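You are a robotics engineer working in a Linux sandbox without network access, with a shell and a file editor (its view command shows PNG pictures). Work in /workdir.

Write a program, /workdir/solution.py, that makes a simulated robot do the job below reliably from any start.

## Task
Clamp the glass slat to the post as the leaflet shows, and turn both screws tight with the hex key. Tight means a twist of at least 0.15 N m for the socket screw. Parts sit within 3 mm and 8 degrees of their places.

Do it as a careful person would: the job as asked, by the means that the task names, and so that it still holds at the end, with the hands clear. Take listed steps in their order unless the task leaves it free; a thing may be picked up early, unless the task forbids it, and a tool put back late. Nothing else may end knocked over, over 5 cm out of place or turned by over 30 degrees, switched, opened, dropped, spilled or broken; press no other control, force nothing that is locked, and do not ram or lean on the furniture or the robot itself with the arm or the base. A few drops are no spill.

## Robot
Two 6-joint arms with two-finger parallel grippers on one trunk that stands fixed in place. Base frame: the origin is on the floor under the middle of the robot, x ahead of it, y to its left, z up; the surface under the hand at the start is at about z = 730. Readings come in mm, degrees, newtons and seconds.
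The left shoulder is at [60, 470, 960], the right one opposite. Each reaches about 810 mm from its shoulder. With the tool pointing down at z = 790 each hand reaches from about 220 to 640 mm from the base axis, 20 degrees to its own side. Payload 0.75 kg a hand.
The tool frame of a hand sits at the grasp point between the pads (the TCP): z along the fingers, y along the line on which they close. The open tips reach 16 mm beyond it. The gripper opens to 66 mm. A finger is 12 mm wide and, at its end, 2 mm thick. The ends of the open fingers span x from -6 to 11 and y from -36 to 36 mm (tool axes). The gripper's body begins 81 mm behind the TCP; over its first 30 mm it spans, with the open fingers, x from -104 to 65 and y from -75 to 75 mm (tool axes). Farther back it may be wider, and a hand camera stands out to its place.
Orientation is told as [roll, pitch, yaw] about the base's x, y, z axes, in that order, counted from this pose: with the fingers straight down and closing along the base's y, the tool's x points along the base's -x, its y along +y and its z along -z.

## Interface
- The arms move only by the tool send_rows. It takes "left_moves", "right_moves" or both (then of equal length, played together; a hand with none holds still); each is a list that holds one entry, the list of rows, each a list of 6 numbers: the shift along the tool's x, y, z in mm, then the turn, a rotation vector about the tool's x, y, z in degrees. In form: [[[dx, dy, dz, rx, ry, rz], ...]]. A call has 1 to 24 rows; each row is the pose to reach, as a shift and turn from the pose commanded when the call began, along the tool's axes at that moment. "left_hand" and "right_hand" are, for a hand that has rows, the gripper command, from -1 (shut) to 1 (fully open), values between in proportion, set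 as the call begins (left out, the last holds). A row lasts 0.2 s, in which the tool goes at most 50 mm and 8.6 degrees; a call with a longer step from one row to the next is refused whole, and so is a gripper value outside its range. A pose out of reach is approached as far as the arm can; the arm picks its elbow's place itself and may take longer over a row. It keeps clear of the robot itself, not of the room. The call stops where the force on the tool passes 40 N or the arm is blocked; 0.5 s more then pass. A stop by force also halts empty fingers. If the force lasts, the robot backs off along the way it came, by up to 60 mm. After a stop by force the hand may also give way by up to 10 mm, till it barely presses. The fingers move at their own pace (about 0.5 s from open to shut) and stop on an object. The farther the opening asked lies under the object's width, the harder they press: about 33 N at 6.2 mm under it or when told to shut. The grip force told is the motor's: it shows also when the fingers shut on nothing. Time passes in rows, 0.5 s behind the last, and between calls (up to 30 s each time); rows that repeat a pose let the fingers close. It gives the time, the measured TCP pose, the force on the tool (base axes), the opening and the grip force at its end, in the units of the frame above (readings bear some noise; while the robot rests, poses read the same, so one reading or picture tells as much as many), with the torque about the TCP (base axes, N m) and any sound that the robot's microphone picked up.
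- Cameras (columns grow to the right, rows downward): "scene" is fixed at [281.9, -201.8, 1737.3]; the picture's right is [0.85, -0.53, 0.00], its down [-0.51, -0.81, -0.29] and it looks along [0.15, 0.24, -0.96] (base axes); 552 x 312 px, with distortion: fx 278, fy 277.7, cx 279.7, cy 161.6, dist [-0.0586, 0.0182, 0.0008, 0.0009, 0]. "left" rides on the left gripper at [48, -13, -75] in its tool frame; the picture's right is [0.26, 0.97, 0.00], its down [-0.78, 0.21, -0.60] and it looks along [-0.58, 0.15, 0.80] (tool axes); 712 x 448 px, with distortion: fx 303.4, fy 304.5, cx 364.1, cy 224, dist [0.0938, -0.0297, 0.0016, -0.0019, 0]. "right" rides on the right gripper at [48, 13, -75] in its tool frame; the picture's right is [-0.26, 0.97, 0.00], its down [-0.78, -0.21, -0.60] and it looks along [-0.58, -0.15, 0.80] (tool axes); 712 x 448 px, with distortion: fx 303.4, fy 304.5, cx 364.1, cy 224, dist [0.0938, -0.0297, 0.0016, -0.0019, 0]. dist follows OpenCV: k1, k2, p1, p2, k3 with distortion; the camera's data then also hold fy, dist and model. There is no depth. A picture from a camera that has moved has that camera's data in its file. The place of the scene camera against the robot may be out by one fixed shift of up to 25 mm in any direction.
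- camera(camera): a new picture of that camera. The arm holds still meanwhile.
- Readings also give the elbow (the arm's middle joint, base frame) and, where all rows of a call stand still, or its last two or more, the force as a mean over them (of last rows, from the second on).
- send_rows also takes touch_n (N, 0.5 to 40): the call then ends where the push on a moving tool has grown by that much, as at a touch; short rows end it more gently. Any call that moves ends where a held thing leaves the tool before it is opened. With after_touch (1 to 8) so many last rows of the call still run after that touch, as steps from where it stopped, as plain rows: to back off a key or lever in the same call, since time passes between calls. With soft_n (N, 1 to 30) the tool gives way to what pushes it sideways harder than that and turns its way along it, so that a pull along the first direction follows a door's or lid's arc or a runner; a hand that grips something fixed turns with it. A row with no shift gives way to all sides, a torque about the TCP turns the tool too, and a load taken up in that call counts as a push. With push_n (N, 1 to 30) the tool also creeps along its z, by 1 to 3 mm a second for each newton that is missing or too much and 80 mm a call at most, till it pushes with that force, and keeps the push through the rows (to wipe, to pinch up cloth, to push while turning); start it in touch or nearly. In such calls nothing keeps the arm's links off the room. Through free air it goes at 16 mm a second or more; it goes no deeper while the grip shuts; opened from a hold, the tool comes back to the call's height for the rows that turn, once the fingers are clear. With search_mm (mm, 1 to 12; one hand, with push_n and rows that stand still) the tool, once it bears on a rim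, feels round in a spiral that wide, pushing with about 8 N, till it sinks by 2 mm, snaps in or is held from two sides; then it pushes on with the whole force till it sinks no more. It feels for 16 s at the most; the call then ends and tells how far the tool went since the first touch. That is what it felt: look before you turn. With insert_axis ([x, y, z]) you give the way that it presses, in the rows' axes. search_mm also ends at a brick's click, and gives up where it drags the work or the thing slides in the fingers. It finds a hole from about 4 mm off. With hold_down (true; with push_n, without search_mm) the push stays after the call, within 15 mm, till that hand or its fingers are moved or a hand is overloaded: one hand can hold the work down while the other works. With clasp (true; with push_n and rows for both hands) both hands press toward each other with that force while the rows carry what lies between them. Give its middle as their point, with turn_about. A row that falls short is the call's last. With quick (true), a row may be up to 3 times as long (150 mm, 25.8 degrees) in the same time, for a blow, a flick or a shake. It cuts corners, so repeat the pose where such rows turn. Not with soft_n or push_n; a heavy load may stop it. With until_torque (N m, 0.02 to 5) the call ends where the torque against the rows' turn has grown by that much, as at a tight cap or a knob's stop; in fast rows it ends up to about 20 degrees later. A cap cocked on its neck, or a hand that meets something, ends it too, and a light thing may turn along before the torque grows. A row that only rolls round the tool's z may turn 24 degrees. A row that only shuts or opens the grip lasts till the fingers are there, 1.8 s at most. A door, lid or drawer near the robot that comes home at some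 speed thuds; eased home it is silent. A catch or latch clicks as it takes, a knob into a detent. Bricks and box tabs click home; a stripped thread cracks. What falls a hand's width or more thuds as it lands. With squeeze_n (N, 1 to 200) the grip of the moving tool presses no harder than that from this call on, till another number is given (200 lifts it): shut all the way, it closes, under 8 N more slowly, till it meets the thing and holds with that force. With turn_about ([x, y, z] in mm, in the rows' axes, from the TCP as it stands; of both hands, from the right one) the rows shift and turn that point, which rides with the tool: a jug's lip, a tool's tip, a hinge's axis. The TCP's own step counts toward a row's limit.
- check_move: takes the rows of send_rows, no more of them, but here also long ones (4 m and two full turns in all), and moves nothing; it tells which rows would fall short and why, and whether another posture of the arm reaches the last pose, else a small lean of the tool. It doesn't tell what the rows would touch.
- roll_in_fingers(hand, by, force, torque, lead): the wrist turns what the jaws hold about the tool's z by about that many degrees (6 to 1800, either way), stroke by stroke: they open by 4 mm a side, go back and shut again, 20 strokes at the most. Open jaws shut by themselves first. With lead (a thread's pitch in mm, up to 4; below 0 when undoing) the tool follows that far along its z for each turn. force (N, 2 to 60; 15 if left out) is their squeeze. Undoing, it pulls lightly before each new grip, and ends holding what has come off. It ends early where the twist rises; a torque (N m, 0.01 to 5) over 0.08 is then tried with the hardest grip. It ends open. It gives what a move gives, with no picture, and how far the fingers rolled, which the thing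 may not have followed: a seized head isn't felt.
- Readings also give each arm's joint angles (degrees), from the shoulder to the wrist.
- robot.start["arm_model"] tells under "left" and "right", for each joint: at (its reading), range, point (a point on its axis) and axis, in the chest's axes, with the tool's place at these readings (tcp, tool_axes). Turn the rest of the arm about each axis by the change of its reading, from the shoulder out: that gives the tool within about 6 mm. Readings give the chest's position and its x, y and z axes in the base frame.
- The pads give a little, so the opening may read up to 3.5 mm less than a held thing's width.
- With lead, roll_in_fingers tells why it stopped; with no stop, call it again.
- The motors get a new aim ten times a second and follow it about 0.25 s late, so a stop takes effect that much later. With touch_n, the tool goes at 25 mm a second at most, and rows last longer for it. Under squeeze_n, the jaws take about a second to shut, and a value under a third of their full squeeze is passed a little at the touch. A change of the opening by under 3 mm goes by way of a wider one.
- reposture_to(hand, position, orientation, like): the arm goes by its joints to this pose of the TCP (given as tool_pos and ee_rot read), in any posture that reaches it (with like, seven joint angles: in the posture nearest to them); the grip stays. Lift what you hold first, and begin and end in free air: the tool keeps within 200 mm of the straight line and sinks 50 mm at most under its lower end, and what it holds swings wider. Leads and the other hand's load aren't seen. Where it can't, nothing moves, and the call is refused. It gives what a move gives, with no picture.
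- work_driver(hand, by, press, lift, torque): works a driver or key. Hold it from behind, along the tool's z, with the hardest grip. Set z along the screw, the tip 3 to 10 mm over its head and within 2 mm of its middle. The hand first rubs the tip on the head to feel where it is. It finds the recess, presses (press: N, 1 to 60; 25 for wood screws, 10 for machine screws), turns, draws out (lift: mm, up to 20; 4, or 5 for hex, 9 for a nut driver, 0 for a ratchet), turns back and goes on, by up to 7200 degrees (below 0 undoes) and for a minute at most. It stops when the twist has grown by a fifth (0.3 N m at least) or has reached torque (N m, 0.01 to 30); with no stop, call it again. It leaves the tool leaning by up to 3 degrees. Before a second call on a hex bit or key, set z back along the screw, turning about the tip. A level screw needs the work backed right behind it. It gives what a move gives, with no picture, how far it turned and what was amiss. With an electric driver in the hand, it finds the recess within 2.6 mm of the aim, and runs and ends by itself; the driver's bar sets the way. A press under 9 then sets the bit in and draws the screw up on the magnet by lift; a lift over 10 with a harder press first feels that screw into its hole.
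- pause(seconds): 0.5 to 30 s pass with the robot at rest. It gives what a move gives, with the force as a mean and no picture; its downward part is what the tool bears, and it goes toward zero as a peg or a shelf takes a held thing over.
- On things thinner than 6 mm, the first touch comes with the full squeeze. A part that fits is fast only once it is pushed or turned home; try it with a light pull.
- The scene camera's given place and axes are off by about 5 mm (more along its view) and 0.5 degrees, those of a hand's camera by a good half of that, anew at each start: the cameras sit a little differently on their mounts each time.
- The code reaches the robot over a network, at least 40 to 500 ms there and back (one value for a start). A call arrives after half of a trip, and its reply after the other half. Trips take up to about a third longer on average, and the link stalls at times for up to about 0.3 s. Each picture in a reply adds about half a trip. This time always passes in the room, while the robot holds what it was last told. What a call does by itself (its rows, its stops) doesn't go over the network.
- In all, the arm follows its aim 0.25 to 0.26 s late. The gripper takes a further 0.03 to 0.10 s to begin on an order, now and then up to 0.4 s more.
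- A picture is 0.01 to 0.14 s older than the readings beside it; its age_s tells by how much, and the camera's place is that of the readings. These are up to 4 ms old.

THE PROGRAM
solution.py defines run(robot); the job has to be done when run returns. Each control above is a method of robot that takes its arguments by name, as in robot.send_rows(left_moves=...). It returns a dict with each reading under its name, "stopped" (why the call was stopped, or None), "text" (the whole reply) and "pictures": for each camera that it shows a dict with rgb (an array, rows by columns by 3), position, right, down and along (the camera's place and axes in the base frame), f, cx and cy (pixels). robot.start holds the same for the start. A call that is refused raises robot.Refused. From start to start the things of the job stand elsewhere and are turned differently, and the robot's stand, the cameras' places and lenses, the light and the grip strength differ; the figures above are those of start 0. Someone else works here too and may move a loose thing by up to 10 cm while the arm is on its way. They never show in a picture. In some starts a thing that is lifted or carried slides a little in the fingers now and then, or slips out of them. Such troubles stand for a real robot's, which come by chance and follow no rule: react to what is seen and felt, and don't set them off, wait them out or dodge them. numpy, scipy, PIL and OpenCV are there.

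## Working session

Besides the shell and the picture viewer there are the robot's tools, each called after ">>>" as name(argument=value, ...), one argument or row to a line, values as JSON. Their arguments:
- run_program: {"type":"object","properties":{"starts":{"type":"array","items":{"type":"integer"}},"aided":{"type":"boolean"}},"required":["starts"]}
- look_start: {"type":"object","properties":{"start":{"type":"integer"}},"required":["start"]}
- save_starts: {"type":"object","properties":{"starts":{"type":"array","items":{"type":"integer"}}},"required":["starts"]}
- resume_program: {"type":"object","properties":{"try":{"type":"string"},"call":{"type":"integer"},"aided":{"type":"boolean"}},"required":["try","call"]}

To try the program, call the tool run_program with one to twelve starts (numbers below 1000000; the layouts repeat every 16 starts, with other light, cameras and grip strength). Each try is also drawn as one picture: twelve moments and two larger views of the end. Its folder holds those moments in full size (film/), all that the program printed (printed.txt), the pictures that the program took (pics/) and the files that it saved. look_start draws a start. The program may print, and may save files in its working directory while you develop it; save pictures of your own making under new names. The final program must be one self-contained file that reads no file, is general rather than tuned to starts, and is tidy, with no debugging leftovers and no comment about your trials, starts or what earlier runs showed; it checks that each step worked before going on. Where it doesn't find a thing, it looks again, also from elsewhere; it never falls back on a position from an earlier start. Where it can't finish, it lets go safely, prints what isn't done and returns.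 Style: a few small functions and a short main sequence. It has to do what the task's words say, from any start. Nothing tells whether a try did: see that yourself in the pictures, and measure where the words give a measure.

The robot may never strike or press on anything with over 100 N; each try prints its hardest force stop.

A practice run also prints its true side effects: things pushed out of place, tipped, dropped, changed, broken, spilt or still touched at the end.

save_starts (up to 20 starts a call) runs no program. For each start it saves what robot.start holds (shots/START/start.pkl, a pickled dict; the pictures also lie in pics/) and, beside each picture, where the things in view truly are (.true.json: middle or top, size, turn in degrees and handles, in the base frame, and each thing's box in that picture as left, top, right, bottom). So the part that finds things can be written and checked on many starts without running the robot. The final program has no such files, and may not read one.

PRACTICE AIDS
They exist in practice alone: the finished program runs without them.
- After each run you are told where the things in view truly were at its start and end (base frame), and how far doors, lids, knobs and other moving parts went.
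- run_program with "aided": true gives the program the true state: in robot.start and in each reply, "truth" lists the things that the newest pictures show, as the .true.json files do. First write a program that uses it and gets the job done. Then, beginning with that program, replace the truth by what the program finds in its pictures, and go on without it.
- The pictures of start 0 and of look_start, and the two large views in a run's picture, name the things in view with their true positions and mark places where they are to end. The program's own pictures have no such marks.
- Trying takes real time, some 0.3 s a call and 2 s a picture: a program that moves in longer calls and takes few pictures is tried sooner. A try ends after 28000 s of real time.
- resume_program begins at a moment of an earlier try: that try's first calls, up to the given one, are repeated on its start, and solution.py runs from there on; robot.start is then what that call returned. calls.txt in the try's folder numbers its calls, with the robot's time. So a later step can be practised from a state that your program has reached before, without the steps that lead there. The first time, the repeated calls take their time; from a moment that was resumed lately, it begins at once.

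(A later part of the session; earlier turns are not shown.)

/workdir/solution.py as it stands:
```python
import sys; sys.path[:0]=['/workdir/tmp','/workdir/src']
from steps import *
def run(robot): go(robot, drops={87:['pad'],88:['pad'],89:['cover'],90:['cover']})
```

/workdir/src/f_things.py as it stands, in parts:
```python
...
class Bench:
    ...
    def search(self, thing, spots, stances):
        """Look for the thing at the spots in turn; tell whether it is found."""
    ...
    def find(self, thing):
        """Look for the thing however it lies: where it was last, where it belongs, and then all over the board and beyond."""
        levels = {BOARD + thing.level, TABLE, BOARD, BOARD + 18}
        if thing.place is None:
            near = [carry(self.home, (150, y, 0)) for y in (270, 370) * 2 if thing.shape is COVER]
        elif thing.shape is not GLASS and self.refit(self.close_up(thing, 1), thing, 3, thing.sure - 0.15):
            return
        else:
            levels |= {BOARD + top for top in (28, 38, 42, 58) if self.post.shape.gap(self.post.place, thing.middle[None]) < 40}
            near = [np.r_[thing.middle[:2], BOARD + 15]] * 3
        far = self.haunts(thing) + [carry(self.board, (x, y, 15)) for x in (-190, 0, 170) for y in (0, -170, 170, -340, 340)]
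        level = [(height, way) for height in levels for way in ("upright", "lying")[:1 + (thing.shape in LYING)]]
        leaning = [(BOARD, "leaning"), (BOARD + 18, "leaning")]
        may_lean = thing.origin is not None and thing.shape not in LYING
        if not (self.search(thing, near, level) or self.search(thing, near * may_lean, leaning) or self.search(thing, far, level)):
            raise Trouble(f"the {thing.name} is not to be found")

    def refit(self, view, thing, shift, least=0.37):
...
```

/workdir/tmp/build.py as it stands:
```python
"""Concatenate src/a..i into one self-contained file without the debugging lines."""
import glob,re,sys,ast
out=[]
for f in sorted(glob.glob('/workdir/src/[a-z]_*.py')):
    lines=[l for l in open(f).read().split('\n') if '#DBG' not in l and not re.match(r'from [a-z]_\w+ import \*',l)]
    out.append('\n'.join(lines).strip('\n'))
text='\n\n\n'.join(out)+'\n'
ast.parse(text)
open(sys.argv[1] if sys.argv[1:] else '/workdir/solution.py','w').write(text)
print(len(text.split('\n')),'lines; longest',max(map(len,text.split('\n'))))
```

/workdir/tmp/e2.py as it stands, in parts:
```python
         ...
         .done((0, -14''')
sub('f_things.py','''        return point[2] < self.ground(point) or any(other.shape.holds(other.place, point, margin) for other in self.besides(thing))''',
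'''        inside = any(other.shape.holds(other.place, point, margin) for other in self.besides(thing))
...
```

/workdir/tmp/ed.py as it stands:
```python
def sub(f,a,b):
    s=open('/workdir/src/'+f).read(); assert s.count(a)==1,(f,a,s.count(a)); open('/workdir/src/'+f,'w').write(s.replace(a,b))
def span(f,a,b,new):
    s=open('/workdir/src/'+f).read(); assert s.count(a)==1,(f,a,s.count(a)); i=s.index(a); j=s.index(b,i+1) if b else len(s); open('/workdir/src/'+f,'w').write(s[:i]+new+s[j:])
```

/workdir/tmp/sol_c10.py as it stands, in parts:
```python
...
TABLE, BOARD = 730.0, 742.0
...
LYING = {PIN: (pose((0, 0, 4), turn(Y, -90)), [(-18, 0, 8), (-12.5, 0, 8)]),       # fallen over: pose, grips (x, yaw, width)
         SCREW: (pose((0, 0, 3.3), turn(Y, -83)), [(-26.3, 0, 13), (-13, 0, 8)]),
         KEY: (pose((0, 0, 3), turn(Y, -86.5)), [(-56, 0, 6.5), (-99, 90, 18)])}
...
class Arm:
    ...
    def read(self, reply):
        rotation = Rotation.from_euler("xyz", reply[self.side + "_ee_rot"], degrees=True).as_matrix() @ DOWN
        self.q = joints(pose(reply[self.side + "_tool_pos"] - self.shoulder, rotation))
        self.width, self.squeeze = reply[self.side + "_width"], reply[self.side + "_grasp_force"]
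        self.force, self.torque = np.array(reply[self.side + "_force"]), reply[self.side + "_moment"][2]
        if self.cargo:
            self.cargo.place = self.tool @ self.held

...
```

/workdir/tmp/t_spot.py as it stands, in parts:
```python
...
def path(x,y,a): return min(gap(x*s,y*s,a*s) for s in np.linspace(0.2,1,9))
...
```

```bash
cd /workdir; sed -n 110,400p src/i_job.py; cat src/h_board.py
```

```text
        if stroke == 0 and arm.width < 8:
            raise Mishap("the screw is not in its hole")
        try:
            if stir and stroke < 2:
                wiggle(arm, tool, spot, 2.5)
            arm.roll(STROKE)
            dbg("  rolled", arm.miss(tool, spot)[:3], arm.width, arm.torque)  #DBG
            arm.grip(26)
        except Mishap:                                      # the fingers have slid off the head
            arm.move(raised(arm.tool, 16), pace=4, opening=26)
        if stroke < 3:
            arm.roll(-STROKE)
    screw.place = bench.post.place @ screw_hole(bench, screw, 16.3)
    arm.move(raised(arm.tool, 40), pace=5)


def fit_screw(bench, screw, cover, stir=False):
    if not sits_at(screw, bench.post.place @ screw_hole(bench, screw, 16.3)):
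        fit_part(bench, screw, cover, pose(), 20)
    run_down(bench, screw, stir)


def turn_home(arm):
    """Turn the key on as far as the hand can, and by small steps once it bites; tell whether the screw is tight."""
    try:
        arm.roll(STROKE, 6, until_torque=0.12)
        return False
    except Mishap as stop:
        if "torque" not in str(stop):
            raise
    bear_down(arm, 0.6)
    while arm.q[5] < STROKE + 8 and arm.torque < TIGHT and arm.aim[5] - arm.q[5] < 6:
        arm.roll(arm.aim[5] + 3.5, 2)
        dbg("  t", arm.q[5], arm.aim[5] - arm.q[5], arm.torque, arm.width)  #DBG
    if arm.torque >= TIGHT:
        print(f"A screw is tight at {arm.torque:.2f} N m.")
    return arm.torque >= TIGHT


def draw_out(arm):
    """Take the twist off the key and lift it out of the screw; where it sticks, go down again and rock it."""
    inside = arm.tool[2, 3]
    for rock in (0, -3, 6, -6):
        for step in range(5):
            if step < 2 - bool(rock) or arm.torque > 0.08:
                arm.roll(min(arm.aim[5], arm.q[5] + 1) - 2, 2)
                dbg("  ease", arm.q[5], arm.torque)  #DBG
        arm.roll(arm.aim[5] + rock, 2)
        arm.move(raised(arm.tool, 16), pace=3)
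        dbg("  out", arm.tool[2, 3] - inside, arm.force)  #DBG
        if arm.force[2] > -7:
            return
        arm.move(raised(arm.tool, inside - arm.tool[2, 3]), pace=3)
    raise Mishap("the key sticks in the screw")


def turn_screw(bench, arm, screw):
    """Set the held key in the screw and turn it, stroke by stroke; tell whether it has come tight."""
    for _ in range(8):
        where = wound_back(bench, arm, screw_hole(bench, screw, 42.5), arm.held, -SIDES[-1])
        tool, spot, tight = present(bench, arm, bench.post, where, 15), arm.held[:3, 3], False
        if np.linalg.norm(spot - 102 * Z) > 15:
            raise Mishap("the key has shifted in the fingers")
        if feel_in(arm, tool, spot, 5.5, 28) > 1.5:
            if tilt_of(arm.held) < 178.5:                   # right the hand over the screw; the key swivels in the fingers
                upright = hand_at(carry(arm.tool, TIP) - Z, yaw_of(arm.tool) + 180)
                arm.send(arm.route(upright, pace=2) * 2)
            bear_down(arm, 0.5)
            tight = turn_home(arm)
        draw_out(arm)
        if tight:
            return True
    return False


def tighten(bench, key, loose):
    """Turn the loose screws with the key, strike those off that come tight, and put it back."""
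    arm = bench.left
    if key.fallen:
        fit_part(bench, key, bench.stand, pose(), 45)
    if not loose and sits_at(key, flat(*bench.stand.place[:3, 3], yaw_of(bench.board) + bench.key_turn)):
        return
    way = plan(bench, arm, key, [bench.screws[0].place @ flat(0, 0, 34, yaw) for yaw in range(0, 360, 15)], [0])
    if way is None:
        raise Trouble("no grip serves to take the key")
    key.place, grip, _, width = way
    bench.refit(bench.behold(bench.stand.middle, 190, 1, [arm]), bench.stand, 3)
    take(bench, arm, key, grip, width, 60, 1.8)
    for screw in list(loose):
        if turn_screw(bench, arm, screw):
            loose.remove(screw)
    put_back(bench, arm)
    confirm(bench, arm, key, bench.stand, inv(bench.stand.place) @ key.origin)


def tighten_all(bench):
    """Turn both screws tight; one that will not take is started anew by hand."""
    loose = list(bench.screws)
    for attempt in range(4):
        for screw in loose * (attempt == 2):
            persist(bench, screw, fit_screw, bench.covers[bench.screws.index(screw)], True)
        persist(bench, bench.key, tighten, loose)
        if not loose:
            return
    raise Trouble("a screw does not come tight")


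def steps(bench):
    """The job as a list of (what, function, its further arguments)."""
    def fit(what, things, base, x, ys, z, mouth):
        return [(what, persist, thing, fit_part, base, flat(x, y, z), mouth) for thing, y in zip(things, ys)]

    return [("find the parts", survey),
            *[("stow a screw", persist, screw, stow, hole) for screw, hole in zip(bench.screws, HOLES)],
            ("bring the board within reach", bring_near),
            ("set the post in the jig", persist, bench.post, fit_part, bench.jig, POST_SEAT, 11),
            *fit("put in a pin", bench.pins, bench.post, -62, CLAMPS, 2.5, 7.5),
            *fit("lay a pad", bench.pads, bench.post, -62, CLAMPS, 10, 17.5),
            *fit("lay the glass", [bench.glass], bench.post, -76.5, [0], 16, 11.5),
            *fit("lay a cover", bench.covers, bench.post, -33, CLAMPS, 20, 3.5),
            *[("put in a screw", persist, screw, fit_screw, cover) for screw, cover in zip(bench.screws, bench.covers)],
            ("turn the screws tight and put the key back", tighten_all),
            ("slide the board back", slide_home)]


def run(robot):
    bench = Bench(robot)
    todo = steps(bench)
    try:
        while todo:
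            _, step, *arguments = todo[0]
            step(bench, *arguments)
            todo.pop(0)
    except (Trouble, robot.Refused) as trouble:
        print(f"Stopped: {trouble}. Not done: {'; '.join(what for what, *_ in todo)}.")
        if bench.board is not None:
            empty_hands(bench)
from g_handle import *

# ---------------------------------------------------------------- sliding the board


def station(bench):
    """The jig's pose, with the least slide of the board, at which the left hand reaches all from straight above."""
    for y in range(250, 420, 5):
        goal = flat(502, y, BOARD)
        if bench.left.strain(hand_at(carry(goal @ inv(bench.board), bench.stand.place[:3, 3]) + (0, 0, 138), 0)) < -12:
            return goal
    raise Trouble("there is no place for the board within reach")


def board_hold(bench, arm, holds, motion):
    """The handiest (fixed part of the board, grip, width) by which to make the motion, or None."""
    options = [(np.inf, None)]
    for hold in holds:
        points = bench.crowd(hold)
        for point, yaw, width in hold.grips:
            for lean in (0, 10, 20):
                grip = hand_at(point, yaw, lean)
                if arm.strain(motion @ hold.place @ grip) < -5:
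                    cost = ease(bench, arm, hold.place @ grip, width, 18, points) + lean - width / 2 + 40 * hold.misses
                    options.append((cost, (hold, grip, width)))
    return min(options, key=lambda one: one[0])[1]


def shortfalls(arms, goals):
    """The level shifts of both hands, at the distance that the board keeps them, that best meet their goals."""
    misses = np.array([arm.miss(goal)[:3] for arm, goal in zip(arms, goals)]) * (1, 1, 0)
    apart = unit((goals[0] - goals[1])[:3, 3] * (1, 1, 0))
    return misses - np.outer((misses - misses.mean(0)) @ apart, apart)


def haul(arms, ends):
    """Pull both hands, which hold the board, to their ends, too gently to tip the pins that stand on it."""
    way, apart = unit(shortfalls(arms, ends).sum(0)), unit((ends[0] - ends[1])[:3, 3] * (1, 1, 0))
    arms[0].load, arms[1].load = 10 * way - 3 * Z, 13 * way
    for stretch in (30, 60, *[105] * 9):
        misses, pulls = shortfalls(arms, ends), [arm.load @ apart for arm in arms]
        rest, most = misses.mean(0) @ way, 0.42 * arms[1].squeeze
        if rest < 1 or any(arm.width < arm.span - 3 for arm in arms):
            return
        for arm in arms:                                    # the right hand pulls by friction alone
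            arm.load = arm.load + arm.sign * (pulls[1] - np.clip(0.55 * sum(pulls), -most, most)) * apart
        dbg("slide", *misses, [arm.load for arm in arms], [arm.width for arm in arms], [arm.force for arm in arms], most)  #DBG
        share = min(stretch, rest - 20) / rest if rest > 40 else 1
        goals = [moved(end, share * miss - arm.miss(end)[:3] * (1, 1, 0)) for arm, end, miss in zip(arms, ends, misses)]
        try:
            drive({arm: arm.route(goal, pace=5) for arm, goal in zip(arms, goals)}, pace=6)
        except Mishap:
            continue
        for arm, miss, press in zip(arms, shortfalls(arms, goals), (5, 2)):
            arm.load = arm.load + 0.6 * miss + 0.6 * (arm.force[2] - press) * Z


def legs(bench, motion):
    """The motion in stages: a short one gets a run-up, and the board first draws back from under a cover on its edge."""
    start, end = bench.jig.place[:3, 3], (motion @ bench.jig.place)[:3, 3]
    if np.linalg.norm(end - start) < 30:
        return [flat(0, 40 * np.sign(150 - end[1]), 0) @ motion, motion]
    if end[0] < start[0] - 30 and any(cover.place is None or carry(inv(bench.board), cover.middle)[0] > 122
                                      for cover in bench.covers):
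        return [flat(end[0] - start[0], 0, 0), motion]
    return [motion]


def between_hands(bench):
    """A level frame midway between the fingertips of both hands."""
    left, right = (carry(arm.tool, TIP) for arm in bench.arms)
    return flat(*(left + right)[:2] / 2, 0, bearing(right, left))


def drag_board(bench, motion):
    """Take hold of the board with both hands and move it so."""
    for arm, holds in zip(bench.arms, (bench.ridges, [bench.rack])):
        way = board_hold(bench, arm, holds, motion)
        if way is None:
            raise Trouble(f"the {arm.side} hand finds no hold on the board")
        way[0].misses += 1
        reach_for(bench, arm, *way)
        close_on(arm, way[0], way[2])
        way[0].misses -= 1
    before, places = between_hands(bench), [arm.cargo.place for arm in bench.arms]
    for ends in [[leg @ arm.tool for arm in bench.arms] for leg in legs(bench, motion)]:
        haul(bench.arms, ends)
    motion = between_hands(bench) @ inv(before)
    bench.shift(motion)
    for arm, place in zip(bench.arms, places):
        arm.hold(arm.cargo, motion @ place)


def slide_board(bench, goal, leeway):
    """Slide the board, with all that is on it, until the jig is within leeway of goal."""
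    for attempt in range(5):
        with suppress(Mishap):
            if attempt:
                bench.find(bench.rack)
            drag_board(bench, goal @ inv(bench.jig.place))
        empty_hands(bench)
        reckoned = bench.jig.place
        for number in (0, 1):
            if not bench.refit(bench.behold(bench.jig.place[:3, 3], 280, number), bench.jig, 4):
                bench.find(bench.jig)
        bench.shift(bench.jig.place @ inv(reckoned), bench.jig)
        dbg("slid", twist(bench.jig.place, goal))  #DBG
        if np.linalg.norm(twist(bench.jig.place, goal) * (1, 1, 0, 0, 0, 2)) < leeway:
            return
    if np.linalg.norm(twist(bench.jig.place, goal)[:2]) > 20:
        raise Trouble("the board does not slide")


def bring_near(bench):
    """Clear a hold on the board of covers, and slide the board before the left arm."""
    goal = station(bench)
    motion = goal @ inv(bench.jig.place)
    covers = [cover for cover in bench.covers if cover.place is not None]
    for cover in sorted(covers, key=lambda cover: np.linalg.norm((cover.place - bench.ridges[0].place)[:3, 3])):
        if not board_hold(bench, bench.left, bench.ridges, motion):
            persist(bench, cover, relocate, motion)
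    slide_board(bench, goal, 14)
    bench.gauge.jigs.append(bench.jig.place)
    bench.gauge.look_round(bench.left, Gauge.NEAR)
    dbg("regauged", twist(bench.jig.place, bench.gauge.jigs[-1]), twist(bench.home, bench.gauge.jigs[0]), bench.left.error)  #DBG
    bench.shift(bench.gauge.jigs[-1] @ inv(bench.jig.place))
    bench.home = bench.gauge.jigs[0]


def slide_home(bench):
    slide_board(bench, bench.home, 3)
    for arm in bench.arms:
        bench.park(arm)
```

```bash
cd /workdir; python3 - <<'E'
import sys; sys.path[:0]=['tmp']
from ed import *
sub('f_things.py','''        leaning = [(BOARD, "leaning"), (BOARD + 18, "leaning")]
        may_lean = thing.origin is not None and thing.shape not in LYING
        if not (self.search(thing, near, level) or self.search(thing, near * may_lean, leaning) or self.search(thing, far, level)):
''','''        may_lean = thing.origin is not None and thing.shape not in LYING
        rounds = (near, level), (near * may_lean, [(BOARD, "leaning"), (BOARD + 18, "leaning")]), (far, level)
        if not any(self.search(thing, spots, stances) for spots, stances in rounds):
''')
E
timeout 300 python3 tmp/dry.py 0 2>&1 | tail -3; python3 tmp/build.py; cp solution.py tmp/sol_c10.py; rm -rf bak/c10; cp -r src bak/c10; python3 -c "
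import ast,sys
ast.parse(open('solution.py').read()); import solution; print('ok')"; grep -n "dbg\|snap\|DBG\|open(\|pickle\|truth" solution.py; sed -n 1,30p solution.py
```

```text
0 stow:0 stow:0 l:0 r:0 jig[502. 365.] pad:16 key l:0 r:0 jig[533.  10.] 0.9
1871 lines; longest 130
ok
"""Clamp the glass slat to the post, and turn both screws tight with the hex key.

The arms are soft and read their poses badly, so they are first gauged by sight against the jig, and every part is
then located by fitting its edges to the hand cameras' pictures. The left hand has to reach all the work from
straight above: both hands slide the job board before the left arm, and slide it back when the job is done.
"""
import copy
import re
from contextlib import suppress

import cv2
import numpy as np
from scipy.spatial.transform import Rotation

cv2.setNumThreads(1)
X, Y, Z = np.eye(3)


# ---------------------------------------------------------------- poses (4 x 4, mm)

def turn(axis, degrees):
    return cv2.Rodrigues(np.radians(np.asarray(axis, float) * degrees))[0]


def pose(position=(0, 0, 0), rotation=np.eye(3)):
    T = np.eye(4)
    T[:3, :3], T[:3, 3] = rotation, position
    return T
```

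>>> run_program(
  starts=[91,97,98,99,100,101,102,103,104,105,106,108],
)

```text
start 91: the program ran to its end; ended at 1893 s after 1074 calls; force stops 0; side effects: none; picture: runs/056_start91/film.png
truly, at the start (base frame, mm): clamp post middle [402.0, -90.0, 762.0], turned -90.0 degrees; glass slat middle [458.0, 125.0, 758.0], turned 0.0 degrees; safety pin middle [477.0, -117.0, 754.0], turned 166.0 degrees; rubber pad middle [388.0, 225.0, 753.0], turned -90.0 degrees; clamp cover middle [700.0, 221.0, 751.0], turned 120.0 degrees; safety pin middle [470.0, -454.0, 754.0], turned 10.0 degrees; rubber pad middle [458.0, 225.0, 753.0], turned -90.0 degrees; clamp cover middle [661.0, 106.0, 751.0], turned -169.0 degrees; socket screw middle [348.0, -302.0, 759.0], turned 12.0 degrees; socket screw middle [490.0, -326.0, 759.0], turned 137.0 degrees; cream job board middle [513.0, -90.0, 758.0], turned -90.0 degrees; hex key middle [573.0, -340.0, 796.0], turned -90.0 degrees; clamping jig middle [583.0, -90.0, 759.0], turned -90.0 degrees
truly, at the end (base frame, mm): clamp post middle [598.0, -89.0, 780.0], turned -90.0 degrees; glass slat middle [549.0, -91.0, 780.0], turned -90.0 degrees; clamp cover middle [576.0, -27.0, 790.0], turned -87.0 degrees; clamp cover middle [576.0, -150.0, 790.0], turned -88.0 degrees; hex key middle [572.0, -337.0, 796.0], turned -90.0 degrees; cloth middle [602.0, -661.0, 741.0]
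Setback with the cover: no grip serves to fit the cover.
A screw is tight at 0.36 N m.
Setback with the key: the key has shifted in the fingers.
A screw is tight at 0.40 N m.

start 97: the program ran to its end; ended at 1358 s after 814 calls; force stops 0; side effects: none; picture: runs/056_start97/film.png
truly, at the start (base frame, mm): clamp post middle [352.0, -40.0, 762.0], turned -90.0 degrees; glass slat middle [408.0, 175.0, 758.0], turned 0.0 degrees; rubber pad middle [338.0, 275.0, 753.0], turned -90.0 degrees; clamp cover middle [504.0, 357.0, 751.0], turned 106.0 degrees; safety pin middle [404.0, -254.0, 754.0], turned 76.0 degrees; rubber pad middle [408.0, 275.0, 753.0], turned -90.0 degrees; clamp cover middle [615.0, 308.0, 751.0], turned 69.0 degrees; socket screw middle [423.0, -225.0, 759.0], turned -92.0 degrees; socket screw middle [313.0, -332.0, 759.0], turned -79.0 degrees; hex key middle [523.0, -290.0, 796.0], turned -90.0 degrees; cream job board middle [463.0, -40.0, 758.0], turned -90.0 degrees; clamping jig middle [533.0, -40.0, 759.0], turned -90.0 degrees
truly, at the end (base frame, mm): clamp post middle [548.0, -38.0, 780.0], turned -90.0 degrees; glass slat middle [499.0, -36.0, 780.0], turned -91.0 degrees; clamp cover middle [526.0, -100.0, 790.0], turned -87.0 degrees; clamp cover middle [528.0, 25.0, 790.0], turned -88.0 degrees; socket screw middle [544.0, -99.0, 791.0], turned -117.0 degrees; hex key middle [521.0, -290.0, 796.0], turned -90.0 degrees; cloth middle [552.0, -611.0, 741.0]
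A screw is tight at 0.31 N m.
A screw is tight at 0.33 N m.

start 98: the program ran to its end; ended at 1348 s after 822 calls; force stops 0; side effects: none; picture: runs/056_start98/film.png
truly, at the start (base frame, mm): clamp post middle [335.0, -53.0, 762.0], turned 103.0 degrees; glass slat middle [408.0, 175.0, 758.0], turned 0.0 degrees; safety pin middle [422.0, -233.0, 754.0], turned -81.0 degrees; rubber pad middle [338.0, 275.0, 753.0], turned -90.0 degrees; clamp cover middle [506.0, 291.0, 751.0], turned -131.0 degrees; safety pin middle [368.0, -375.0, 754.0], turned -53.0 degrees; rubber pad middle [408.0, 275.0, 753.0], turned -90.0 degrees; clamp cover middle [625.0, 214.0, 751.0], turned 171.0 degrees; socket screw middle [465.0, -270.0, 759.0], turned 153.0 degrees; socket screw middle [293.0, -419.0, 759.0], turned 77.0 degrees; hex key middle [523.0, -290.0, 796.0], turned -90.0 degrees; cream job board middle [463.0, -40.0, 758.0], turned -90.0 degrees; clamping jig middle [533.0, -40.0, 759.0], turned -90.0 degrees
truly, at the end (base frame, mm): clamp post middle [548.0, -39.0, 780.0], turned -90.0 degrees; glass slat middle [500.0, -40.0, 780.0], turned -90.0 degrees; clamp cover middle [527.0, 22.0, 790.0], turned -88.0 degrees; clamp cover middle [527.0, -101.0, 790.0], turned -91.0 degrees; hex key middle [522.0, -290.0, 796.0], turned -90.0 degrees; cloth middle [552.0, -611.0, 741.0]
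A screw is tight at 0.34 N m.
A screw is tight at 0.37 N m.

start 99: the program ran to its end; ended at 1615 s after 957 calls; force stops 0; side effects: none; picture: runs/056_start99/film.png
truly, at the start (base frame, mm): clamp post middle [402.0, 10.0, 762.0], turned -90.0 degrees; glass slat middle [458.0, 225.0, 758.0], turned 0.0 degrees; safety pin middle [393.0, -163.0, 754.0], turned 66.0 degrees; rubber pad middle [388.0, 325.0, 753.0], turned -90.0 degrees; clamp cover middle [724.0, 283.0, 746.0], turned -84.0 degrees; safety pin middle [322.0, -215.0, 754.0], turned 119.0 degrees; rubber pad middle [458.0, 325.0, 753.0], turned -90.0 degrees; clamp cover middle [566.0, 403.0, 751.0], turned 119.0 degrees; socket screw middle [455.0, -189.0, 759.0], turned -16.0 degrees; socket screw middle [328.0, -373.0, 759.0], turned -121.0 degrees; hex key middle [573.0, -240.0, 796.0], turned -90.0 degrees; cream job board middle [513.0, 10.0, 758.0], turned -90.0 degrees; clamping jig middle [583.0, 10.0, 759.0], turned -90.0 degrees
truly, at the end (base frame, mm): clamp post middle [600.0, 11.0, 780.0], turned -90.0 degrees; glass slat middle [551.0, 12.0, 780.0], turned -91.0 degrees; clamp cover middle [578.0, 72.0, 790.0], turned -91.0 degrees; clamp cover middle [578.0, -52.0, 790.0], turned -87.0 degrees; socket screw middle [595.0, -51.0, 791.0], turned 8.0 degrees; socket screw middle [596.0, 73.0, 791.0], turned -28.0 degrees; hex key middle [574.0, -242.0, 796.0], turned -92.0 degrees; cloth middle [602.0, -561.0, 741.0]
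Setback with the cover: no grip serves to fit the cover.
A screw is tight at 0.31 N m.
A screw is tight at 0.31 N m.

start 100: the program ran to its end; ended at 1316 s after 797 calls; force stops 1, the hardest at 40 N; side effects: none; picture: runs/056_start100/film.png
truly, at the start (base frame, mm): clamp post middle [383.0, -74.0, 762.0], turned -100.0 degrees; glass slat middle [458.0, 125.0, 758.0], turned 0.0 degrees; safety pin middle [369.0, -286.0, 754.0], turned 47.0 degrees; rubber pad middle [388.0, 225.0, 753.0], turned -90.0 degrees; clamp cover middle [522.0, 218.0, 752.0], turned -99.0 degrees; safety pin middle [416.0, -264.0, 754.0], turned 46.0 degrees; rubber pad middle [458.0, 225.0, 753.0], turned -90.0 degrees; clamp cover middle [659.0, 297.0, 751.0], turned 52.0 degrees; socket screw middle [351.0, -375.0, 759.0], turned 18.0 degrees; socket screw middle [323.0, -336.0, 759.0], turned 103.0 degrees; hex key middle [573.0, -340.0, 796.0], turned -90.0 degrees; cream job board middle [513.0, -90.0, 758.0], turned -90.0 degrees; clamping jig middle [583.0, -90.0, 759.0], turned -90.0 degrees
truly, at the end (base frame, mm): clamp post middle [600.0, -87.0, 780.0], turned -90.0 degrees; glass slat middle [551.0, -87.0, 780.0], turned -90.0 degrees; clamp cover middle [578.0, -25.0, 790.0], turned -85.0 degrees; clamp cover middle [578.0, -148.0, 790.0], turned -89.0 degrees; hex key middle [574.0, -339.0, 796.0], turned -95.0 degrees; cloth middle [602.0, -661.0, 741.0]
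A screw is tight at 0.30 N m.
A screw is tight at 0.35 N m.

start 101: the program ran to its end; ended at 1581 s after 882 calls; force stops 0; side effects: none; picture: runs/056_start101/film.png
truly, at the start (base frame, mm): clamp post middle [402.0, 10.0, 762.0], turned -90.0 degrees; glass slat middle [458.0, 225.0, 758.0], turned 0.0 degrees; safety pin middle [321.0, -347.0, 754.0], turned 115.0 degrees; rubber pad middle [388.0, 325.0, 753.0], turned -90.0 degrees; clamp cover middle [627.0, 222.0, 751.0], turned -153.0 degrees; safety pin middle [416.0, -208.0, 754.0], turned -9.0 degrees; rubber pad middle [458.0, 325.0, 753.0], turned -90.0 degrees; clamp cover middle [628.0, 391.0, 751.0], turned -78.0 degrees; socket screw middle [358.0, -321.0, 759.0], turned -4.0 degrees; cream job board middle [513.0, 10.0, 758.0], turned -90.0 degrees; clamping jig middle [583.0, 10.0, 759.0], turned -90.0 degrees; hex key middle [573.0, -240.0, 796.0], turned -90.0 degrees
truly, at the end (base frame, mm): clamp post middle [598.0, 14.0, 780.0], turned -90.0 degrees; glass slat middle [549.0, 13.0, 780.0], turned -91.0 degrees; clamp cover middle [578.0, 75.0, 790.0], turned -91.0 degrees; clamp cover middle [576.0, -49.0, 790.0], turned -90.0 degrees; socket screw middle [595.0, 76.0, 791.0], turned 17.0 degrees; socket screw middle [594.0, -48.0, 791.0], turned 82.0 degrees; hex key middle [571.0, -239.0, 796.0], turned -92.0 degrees; cloth middle [602.0, -561.0, 741.0]
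A screw is tight at 0.30 N m.
A screw is tight at 0.36 N m.

start 102: the program ran to its end; ended at 1498 s after 855 calls; force stops 0; side effects: none; picture: runs/056_start102/film.png
truly, at the start (base frame, mm): clamp post middle [398.0, -5.0, 762.0], turned 76.0 degrees; glass slat middle [458.0, 275.0, 758.0], turned 0.0 degrees; safety pin middle [422.0, -272.0, 754.0], turned 90.0 degrees; rubber pad middle [388.0, 375.0, 753.0], turned -90.0 degrees; clamp cover middle [392.0, 457.0, 751.0], turned 131.0 degrees; safety pin middle [428.0, -330.0, 754.0], turned 158.0 degrees; rubber pad middle [458.0, 375.0, 753.0], turned -90.0 degrees; clamp cover middle [678.0, 450.0, 751.0], turned -3.0 degrees; socket screw middle [494.0, -147.0, 759.0], turned -88.0 degrees; socket screw middle [336.0, -203.0, 759.0], turned -131.0 degrees; hex key middle [573.0, -190.0, 796.0], turned -90.0 degrees; cream job board middle [513.0, 60.0, 758.0], turned -90.0 degrees; clamping jig middle [583.0, 60.0, 759.0], turned -90.0 degrees
truly, at the end (base frame, mm): clamp post middle [599.0, 62.0, 780.0], turned -90.0 degrees; glass slat middle [550.0, 62.0, 780.0], turned -90.0 degrees; clamp cover middle [578.0, 124.0, 790.0], turned -85.0 degrees; clamp cover middle [577.0, 0.0, 790.0], turned -85.0 degrees; socket screw middle [595.0, 0.0, 791.0], turned -41.0 degrees; socket screw middle [595.0, 124.0, 791.0], turned -119.0 degrees; cloth middle [602.0, -511.0, 741.0]; hex key middle [573.0, -188.0, 796.0], turned -91.0 degrees
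Setback with the cover: no grip serves to fit the cover.
A screw is tight at 0.37 N m.
A screw is tight at 0.30 N m.

start 103: the program ran to its end; ended at 1657 s after 807 calls; force stops 0; side effects: none; picture: runs/056_start103/film.png
truly, at the start (base frame, mm): clamp post middle [352.0, -40.0, 762.0], turned -90.0 degrees; glass slat middle [408.0, 175.0, 758.0], turned 0.0 degrees; safety pin middle [385.0, -275.0, 754.0], turned 104.0 degrees; rubber pad middle [338.0, 275.0, 753.0], turned -90.0 degrees; clamp cover middle [632.0, 197.0, 751.0], turned 116.0 degrees; rubber pad middle [408.0, 275.0, 753.0], turned -90.0 degrees; clamp cover middle [396.0, 358.0, 751.0], turned -168.0 degrees; socket screw middle [431.0, -271.0, 759.0], turned 95.0 degrees; socket screw middle [357.0, -203.0, 759.0], turned -86.0 degrees; hex key middle [523.0, -290.0, 796.0], turned -90.0 degrees; cream job board middle [463.0, -40.0, 758.0], turned -90.0 degrees; clamping jig middle [533.0, -40.0, 759.0], turned -90.0 degrees
truly, at the end (base frame, mm): clamp post middle [547.0, -39.0, 780.0], turned -90.0 degrees; glass slat middle [498.0, -39.0, 780.0], turned -90.0 degrees; clamp cover middle [527.0, -100.0, 790.0], turned -90.0 degrees; clamp cover middle [526.0, 21.0, 790.0], turned -90.0 degrees; socket screw middle [543.0, -101.0, 791.0], turned -67.0 degrees; hex key middle [521.0, -289.0, 796.0], turned -95.0 degrees; cloth middle [552.0, -611.0, 741.0]
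A screw is tight at 0.35 N m.
A screw is tight at 0.33 N m.

start 104: the program ran to its end; ended at 1371 s after 812 calls; force stops 0; side effects: none; picture: runs/056_start104/film.png
truly, at the start (base frame, mm): clamp post middle [402.0, 10.0, 762.0], turned -90.0 degrees; glass slat middle [458.0, 225.0, 758.0], turned 0.0 degrees; safety pin middle [519.0, -203.0, 754.0], turned 146.0 degrees; rubber pad middle [388.0, 325.0, 753.0], turned -90.0 degrees; clamp cover middle [658.0, 323.0, 751.0], turned 136.0 degrees; rubber pad middle [458.0, 325.0, 753.0], turned -90.0 degrees; clamp cover middle [663.0, 229.0, 751.0], turned 54.0 degrees; socket screw middle [322.0, -277.0, 759.0], turned 16.0 degrees; socket screw middle [471.0, -346.0, 759.0], turned -20.0 degrees; hex key middle [573.0, -240.0, 796.0], turned -90.0 degrees; cream job board middle [513.0, 10.0, 758.0], turned -90.0 degrees; clamping jig middle [583.0, 10.0, 759.0], turned -90.0 degrees
truly, at the end (base frame, mm): clamp post middle [600.0, 12.0, 780.0], turned -90.0 degrees; glass slat middle [552.0, 12.0, 780.0], turned -90.0 degrees; clamp cover middle [579.0, 75.0, 790.0], turned -87.0 degrees; clamp cover middle [579.0, -49.0, 790.0], turned -88.0 degrees; socket screw middle [596.0, 74.0, 791.0], turned -41.0 degrees; socket screw middle [596.0, -50.0, 791.0], turned 30.0 degrees; hex key middle [573.0, -241.0, 796.0], turned -90.0 degrees; cloth middle [602.0, -561.0, 741.0]
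A screw is tight at 0.35 N m.
A screw is tight at 0.34 N m.

start 105: the program ran to its end; ended at 1729 s after 910 calls; force stops 0; side effects: none; picture: runs/056_start105/film.png
truly, at the start (base frame, mm): clamp post middle [417.0, -74.0, 762.0], turned 83.0 degrees; glass slat middle [458.0, 175.0, 758.0], turned 0.0 degrees; safety pin middle [478.0, -217.0, 754.0], turned -13.0 degrees; rubber pad middle [388.0, 275.0, 753.0], turned -90.0 degrees; clamp cover middle [600.0, 342.0, 751.0], turned -112.0 degrees; rubber pad middle [458.0, 275.0, 753.0], turned -90.0 degrees; clamp cover middle [730.0, 238.0, 746.0], turned 62.0 degrees; socket screw middle [426.0, -228.0, 759.0], turned 36.0 degrees; socket screw middle [451.0, -377.0, 759.0], turned 17.0 degrees; cream job board middle [513.0, -40.0, 758.0], turned -90.0 degrees; clamping jig middle [583.0, -40.0, 759.0], turned -90.0 degrees; hex key middle [573.0, -290.0, 796.0], turned -90.0 degrees
truly, at the end (base frame, mm): clamp post middle [599.0, -38.0, 780.0], turned -90.0 degrees; glass slat middle [550.0, -38.0, 780.0], turned -90.0 degrees; clamp cover middle [577.0, -100.0, 790.0], turned -86.0 degrees; clamp cover middle [578.0, 24.0, 790.0], turned -90.0 degrees; hex key middle [569.0, -290.0, 796.0], turned -90.0 degrees; cloth middle [602.0, -611.0, 741.0]
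Setback with the cover: no grip serves to fit the cover.
A screw is tight at 0.40 N m.
A screw is tight at 0.33 N m.

start 106: the program ran to its end; ended at 1430 s after 785 calls; force stops 0; side effects: none; picture: runs/056_start106/film.png
truly, at the start (base frame, mm): clamp post middle [352.0, -40.0, 762.0], turned -90.0 degrees; glass slat middle [408.0, 175.0, 758.0], turned 0.0 degrees; safety pin middle [376.0, -267.0, 754.0], turned 46.0 degrees; rubber pad middle [338.0, 275.0, 753.0], turned -90.0 degrees; clamp cover middle [532.0, 372.0, 751.0], turned 39.0 degrees; safety pin middle [462.0, -207.0, 754.0], turned 1.0 degrees; rubber pad middle [408.0, 275.0, 753.0], turned -90.0 degrees; clamp cover middle [582.0, 215.0, 751.0], turned 57.0 degrees; socket screw middle [300.0, -341.0, 759.0], turned 178.0 degrees; socket screw middle [393.0, -372.0, 759.0], turned 131.0 degrees; cream job board middle [463.0, -40.0, 758.0], turned -90.0 degrees; clamping jig middle [533.0, -40.0, 759.0], turned -90.0 degrees; hex key middle [523.0, -290.0, 796.0], turned -90.0 degrees
truly, at the end (base frame, mm): clamp post middle [549.0, -38.0, 780.0], turned -90.0 degrees; glass slat middle [501.0, -39.0, 780.0], turned -90.0 degrees; clamp cover middle [529.0, 23.0, 790.0], turned -90.0 degrees; clamp cover middle [528.0, -100.0, 790.0], turned -86.0 degrees; hex key middle [523.0, -290.0, 796.0], turned -90.0 degrees; cloth middle [552.0, -611.0, 741.0]
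A screw is tight at 0.34 N m.
A screw is tight at 0.30 N m.

start 108: the program ran to its end; ended at 1714 s after 1001 calls; force stops 1, the hardest at 40 N; side effects: none; picture: runs/056_start108/film.png
truly, at the start (base frame, mm): clamp post middle [413.0, -38.0, 762.0], turned 86.0 degrees; glass slat middle [458.0, 125.0, 758.0], turned 0.0 degrees; safety pin middle [333.0, -111.0, 754.0], turned -5.0 degrees; rubber pad middle [388.0, 225.0, 753.0], turned -90.0 degrees; clamp cover middle [716.0, 206.0, 749.0], turned 80.0 degrees; safety pin middle [397.0, -442.0, 754.0], turned 96.0 degrees; rubber pad middle [458.0, 225.0, 753.0], turned -90.0 degrees; clamp cover middle [685.0, 304.0, 751.0], turned 63.0 degrees; socket screw middle [467.0, -417.0, 759.0], turned 28.0 degrees; socket screw middle [364.0, -306.0, 759.0], turned -176.0 degrees; hex key middle [573.0, -340.0, 796.0], turned -90.0 degrees; cream job board middle [513.0, -90.0, 758.0], turned -90.0 degrees; clamping jig middle [583.0, -90.0, 759.0], turned -90.0 degrees
truly, at the end (base frame, mm): clamp post middle [599.0, -90.0, 780.0], turned -90.0 degrees; glass slat middle [550.0, -91.0, 780.0], turned -91.0 degrees; clamp cover middle [578.0, -27.0, 790.0], turned -91.0 degrees; clamp cover middle [577.0, -151.0, 790.0], turned -91.0 degrees; hex key middle [570.0, -339.0, 796.0], turned -90.0 degrees; cloth middle [602.0, -661.0, 741.0]
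Setback with the cover: no grip serves to fit the cover.
A screw is tight at 0.32 N m.
A screw is tight at 0.51 N m.
```

```bash
cd /workdir; cp solution.py bak/sol_056.py; ls runs/056_start98 runs/056_start98/film; ls runs/056_start98/pics | wc -l; ls runs/056_start98/pics | tail -12
```

```text
runs/056_start98:
calls.txt
film
film.png
pics
printed.txt
solution.py

runs/056_start98/film:
00_0s.png
01_46s.png
02_85s.png
03_142s.png
04_200s.png
05_316s.png
06_444s.png
07_649s.png
08_761s.png
09_943s.png
10_1105s.png
11_1348s.png
366
854_left.json
854_left.png
856_left.json
856_left.png
862_right.json
862_right.png
864_right.json
864_right.png
880_right.json
880_right.png
882_right.json
882_right.png
```

View /workdir/runs/056_start98/film.png

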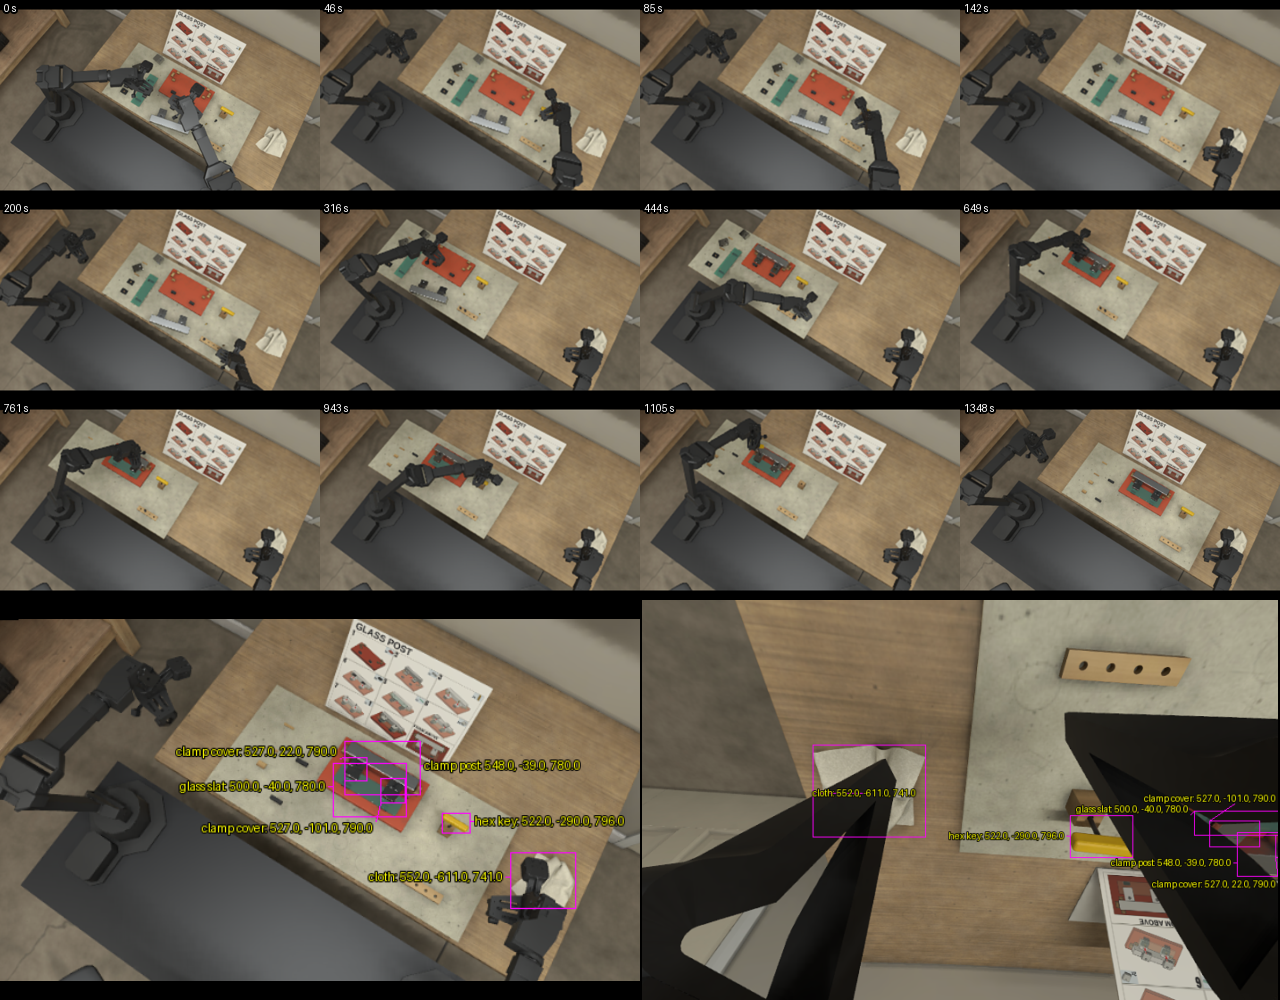

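```bash
cd /workdir; cat > tmp/ends.py <<'E'
import sys,glob,cv2,numpy as np,os
run=int(sys.argv[1]); tiles=[]
for d in sorted(glob.glob(f'runs/{run:03d}_start*'),key=lambda d:int(d.split('start')[1])):
    fs=sorted(glob.glob(d+'/pics/*.png'),key=lambda f:int(os.path.basename(f).split('_')[0]))
    im=cv2.imread(fs[-2]); b,g,r=[im[...,i].astype(float) for i in range(3)]
    m=((r>1.5*g)&(r>1.7*b)&(r>60)).astype(np.uint8); m=cv2.morphologyEx(m,cv2.MORPH_CLOSE,np.ones((9,9)))
    n,lab,st,c=cv2.connectedComponentsWithStats(m); k=1+np.argmax(st[1:,4]); x,y,w,h=st[k,:4]
    cx,cy=x+w//2,y+h//2-8; t=cv2.getRectSubPix(im,(240,150),(float(cx),float(cy)))
    t=cv2.resize(t,None,fx=2,fy=2,interpolation=cv2.INTER_CUBIC); t=(255*(t/255.)**0.7).astype(np.uint8)
    cv2.putText(t,d.split('start')[1],(4,16),0,.6,(255,255,0),2); tiles.append(t)
while len(tiles)%3: tiles.append(0*tiles[0])
cv2.imwrite('tmp/s.png',np.vstack([np.hstack(tiles[i:i+3]) for i in range(0,len(tiles),3)]))
E
python3 tmp/ends.py 56
```

```text
(no output)
```

View /workdir/tmp/s.png

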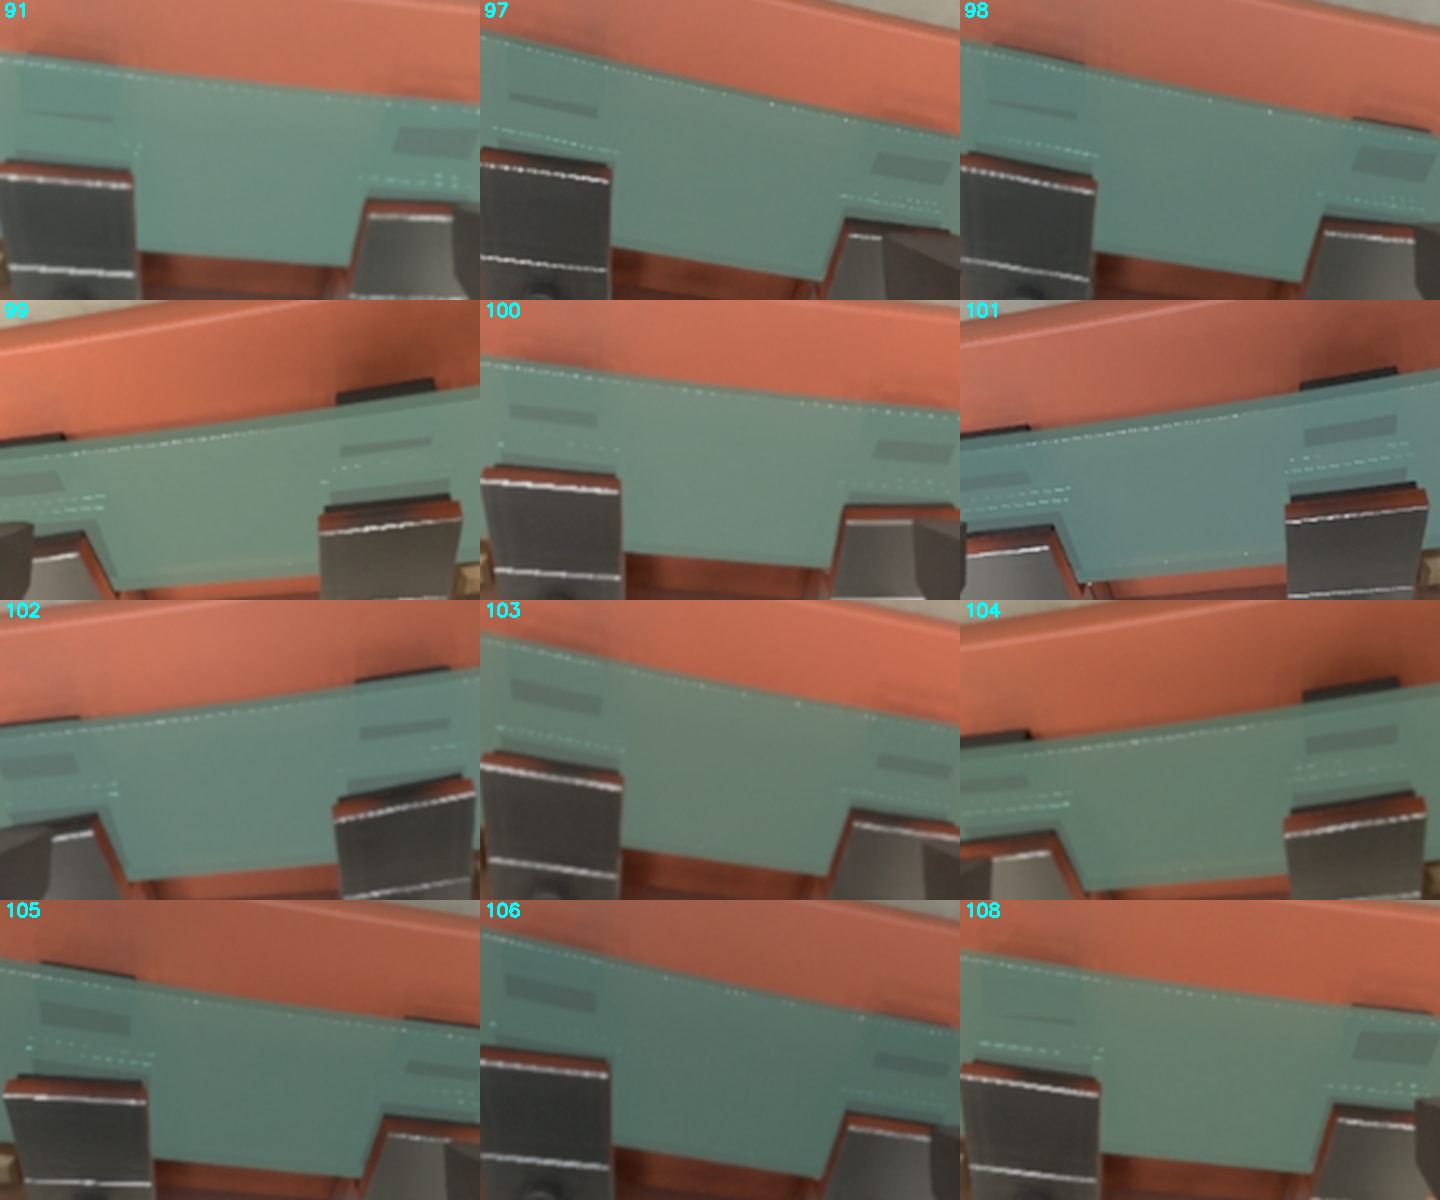

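```bash
cd /workdir; python3 - <<'E'
s=open('tmp/ends.py').read()
s=s.replace("cx,cy=x+w//2,y+h//2-8; t=cv2.getRectSubPix(im,(240,150),(float(cx),float(cy)))","cx,cy=x+w//2,y+h//2+50; t=cv2.getRectSubPix(im,(480,300),(float(cx),float(cy)))").replace("t=cv2.resize(t,None,fx=2,fy=2,interpolation=cv2.INTER_CUBIC); ","")
open('tmp/ends.py','w').write(s)
E
python3 tmp/ends.py 56; for s in 100 108; do grep -n "FORCE" runs/056_start$s/calls.txt | cut -c1-260; done; sed -n 1,3p runs/056_start100/calls.txt | cut -c1-200
```

```text
1 4.0 s send_rows
2 4.1 s camera
3 8.0 s send_rows
```

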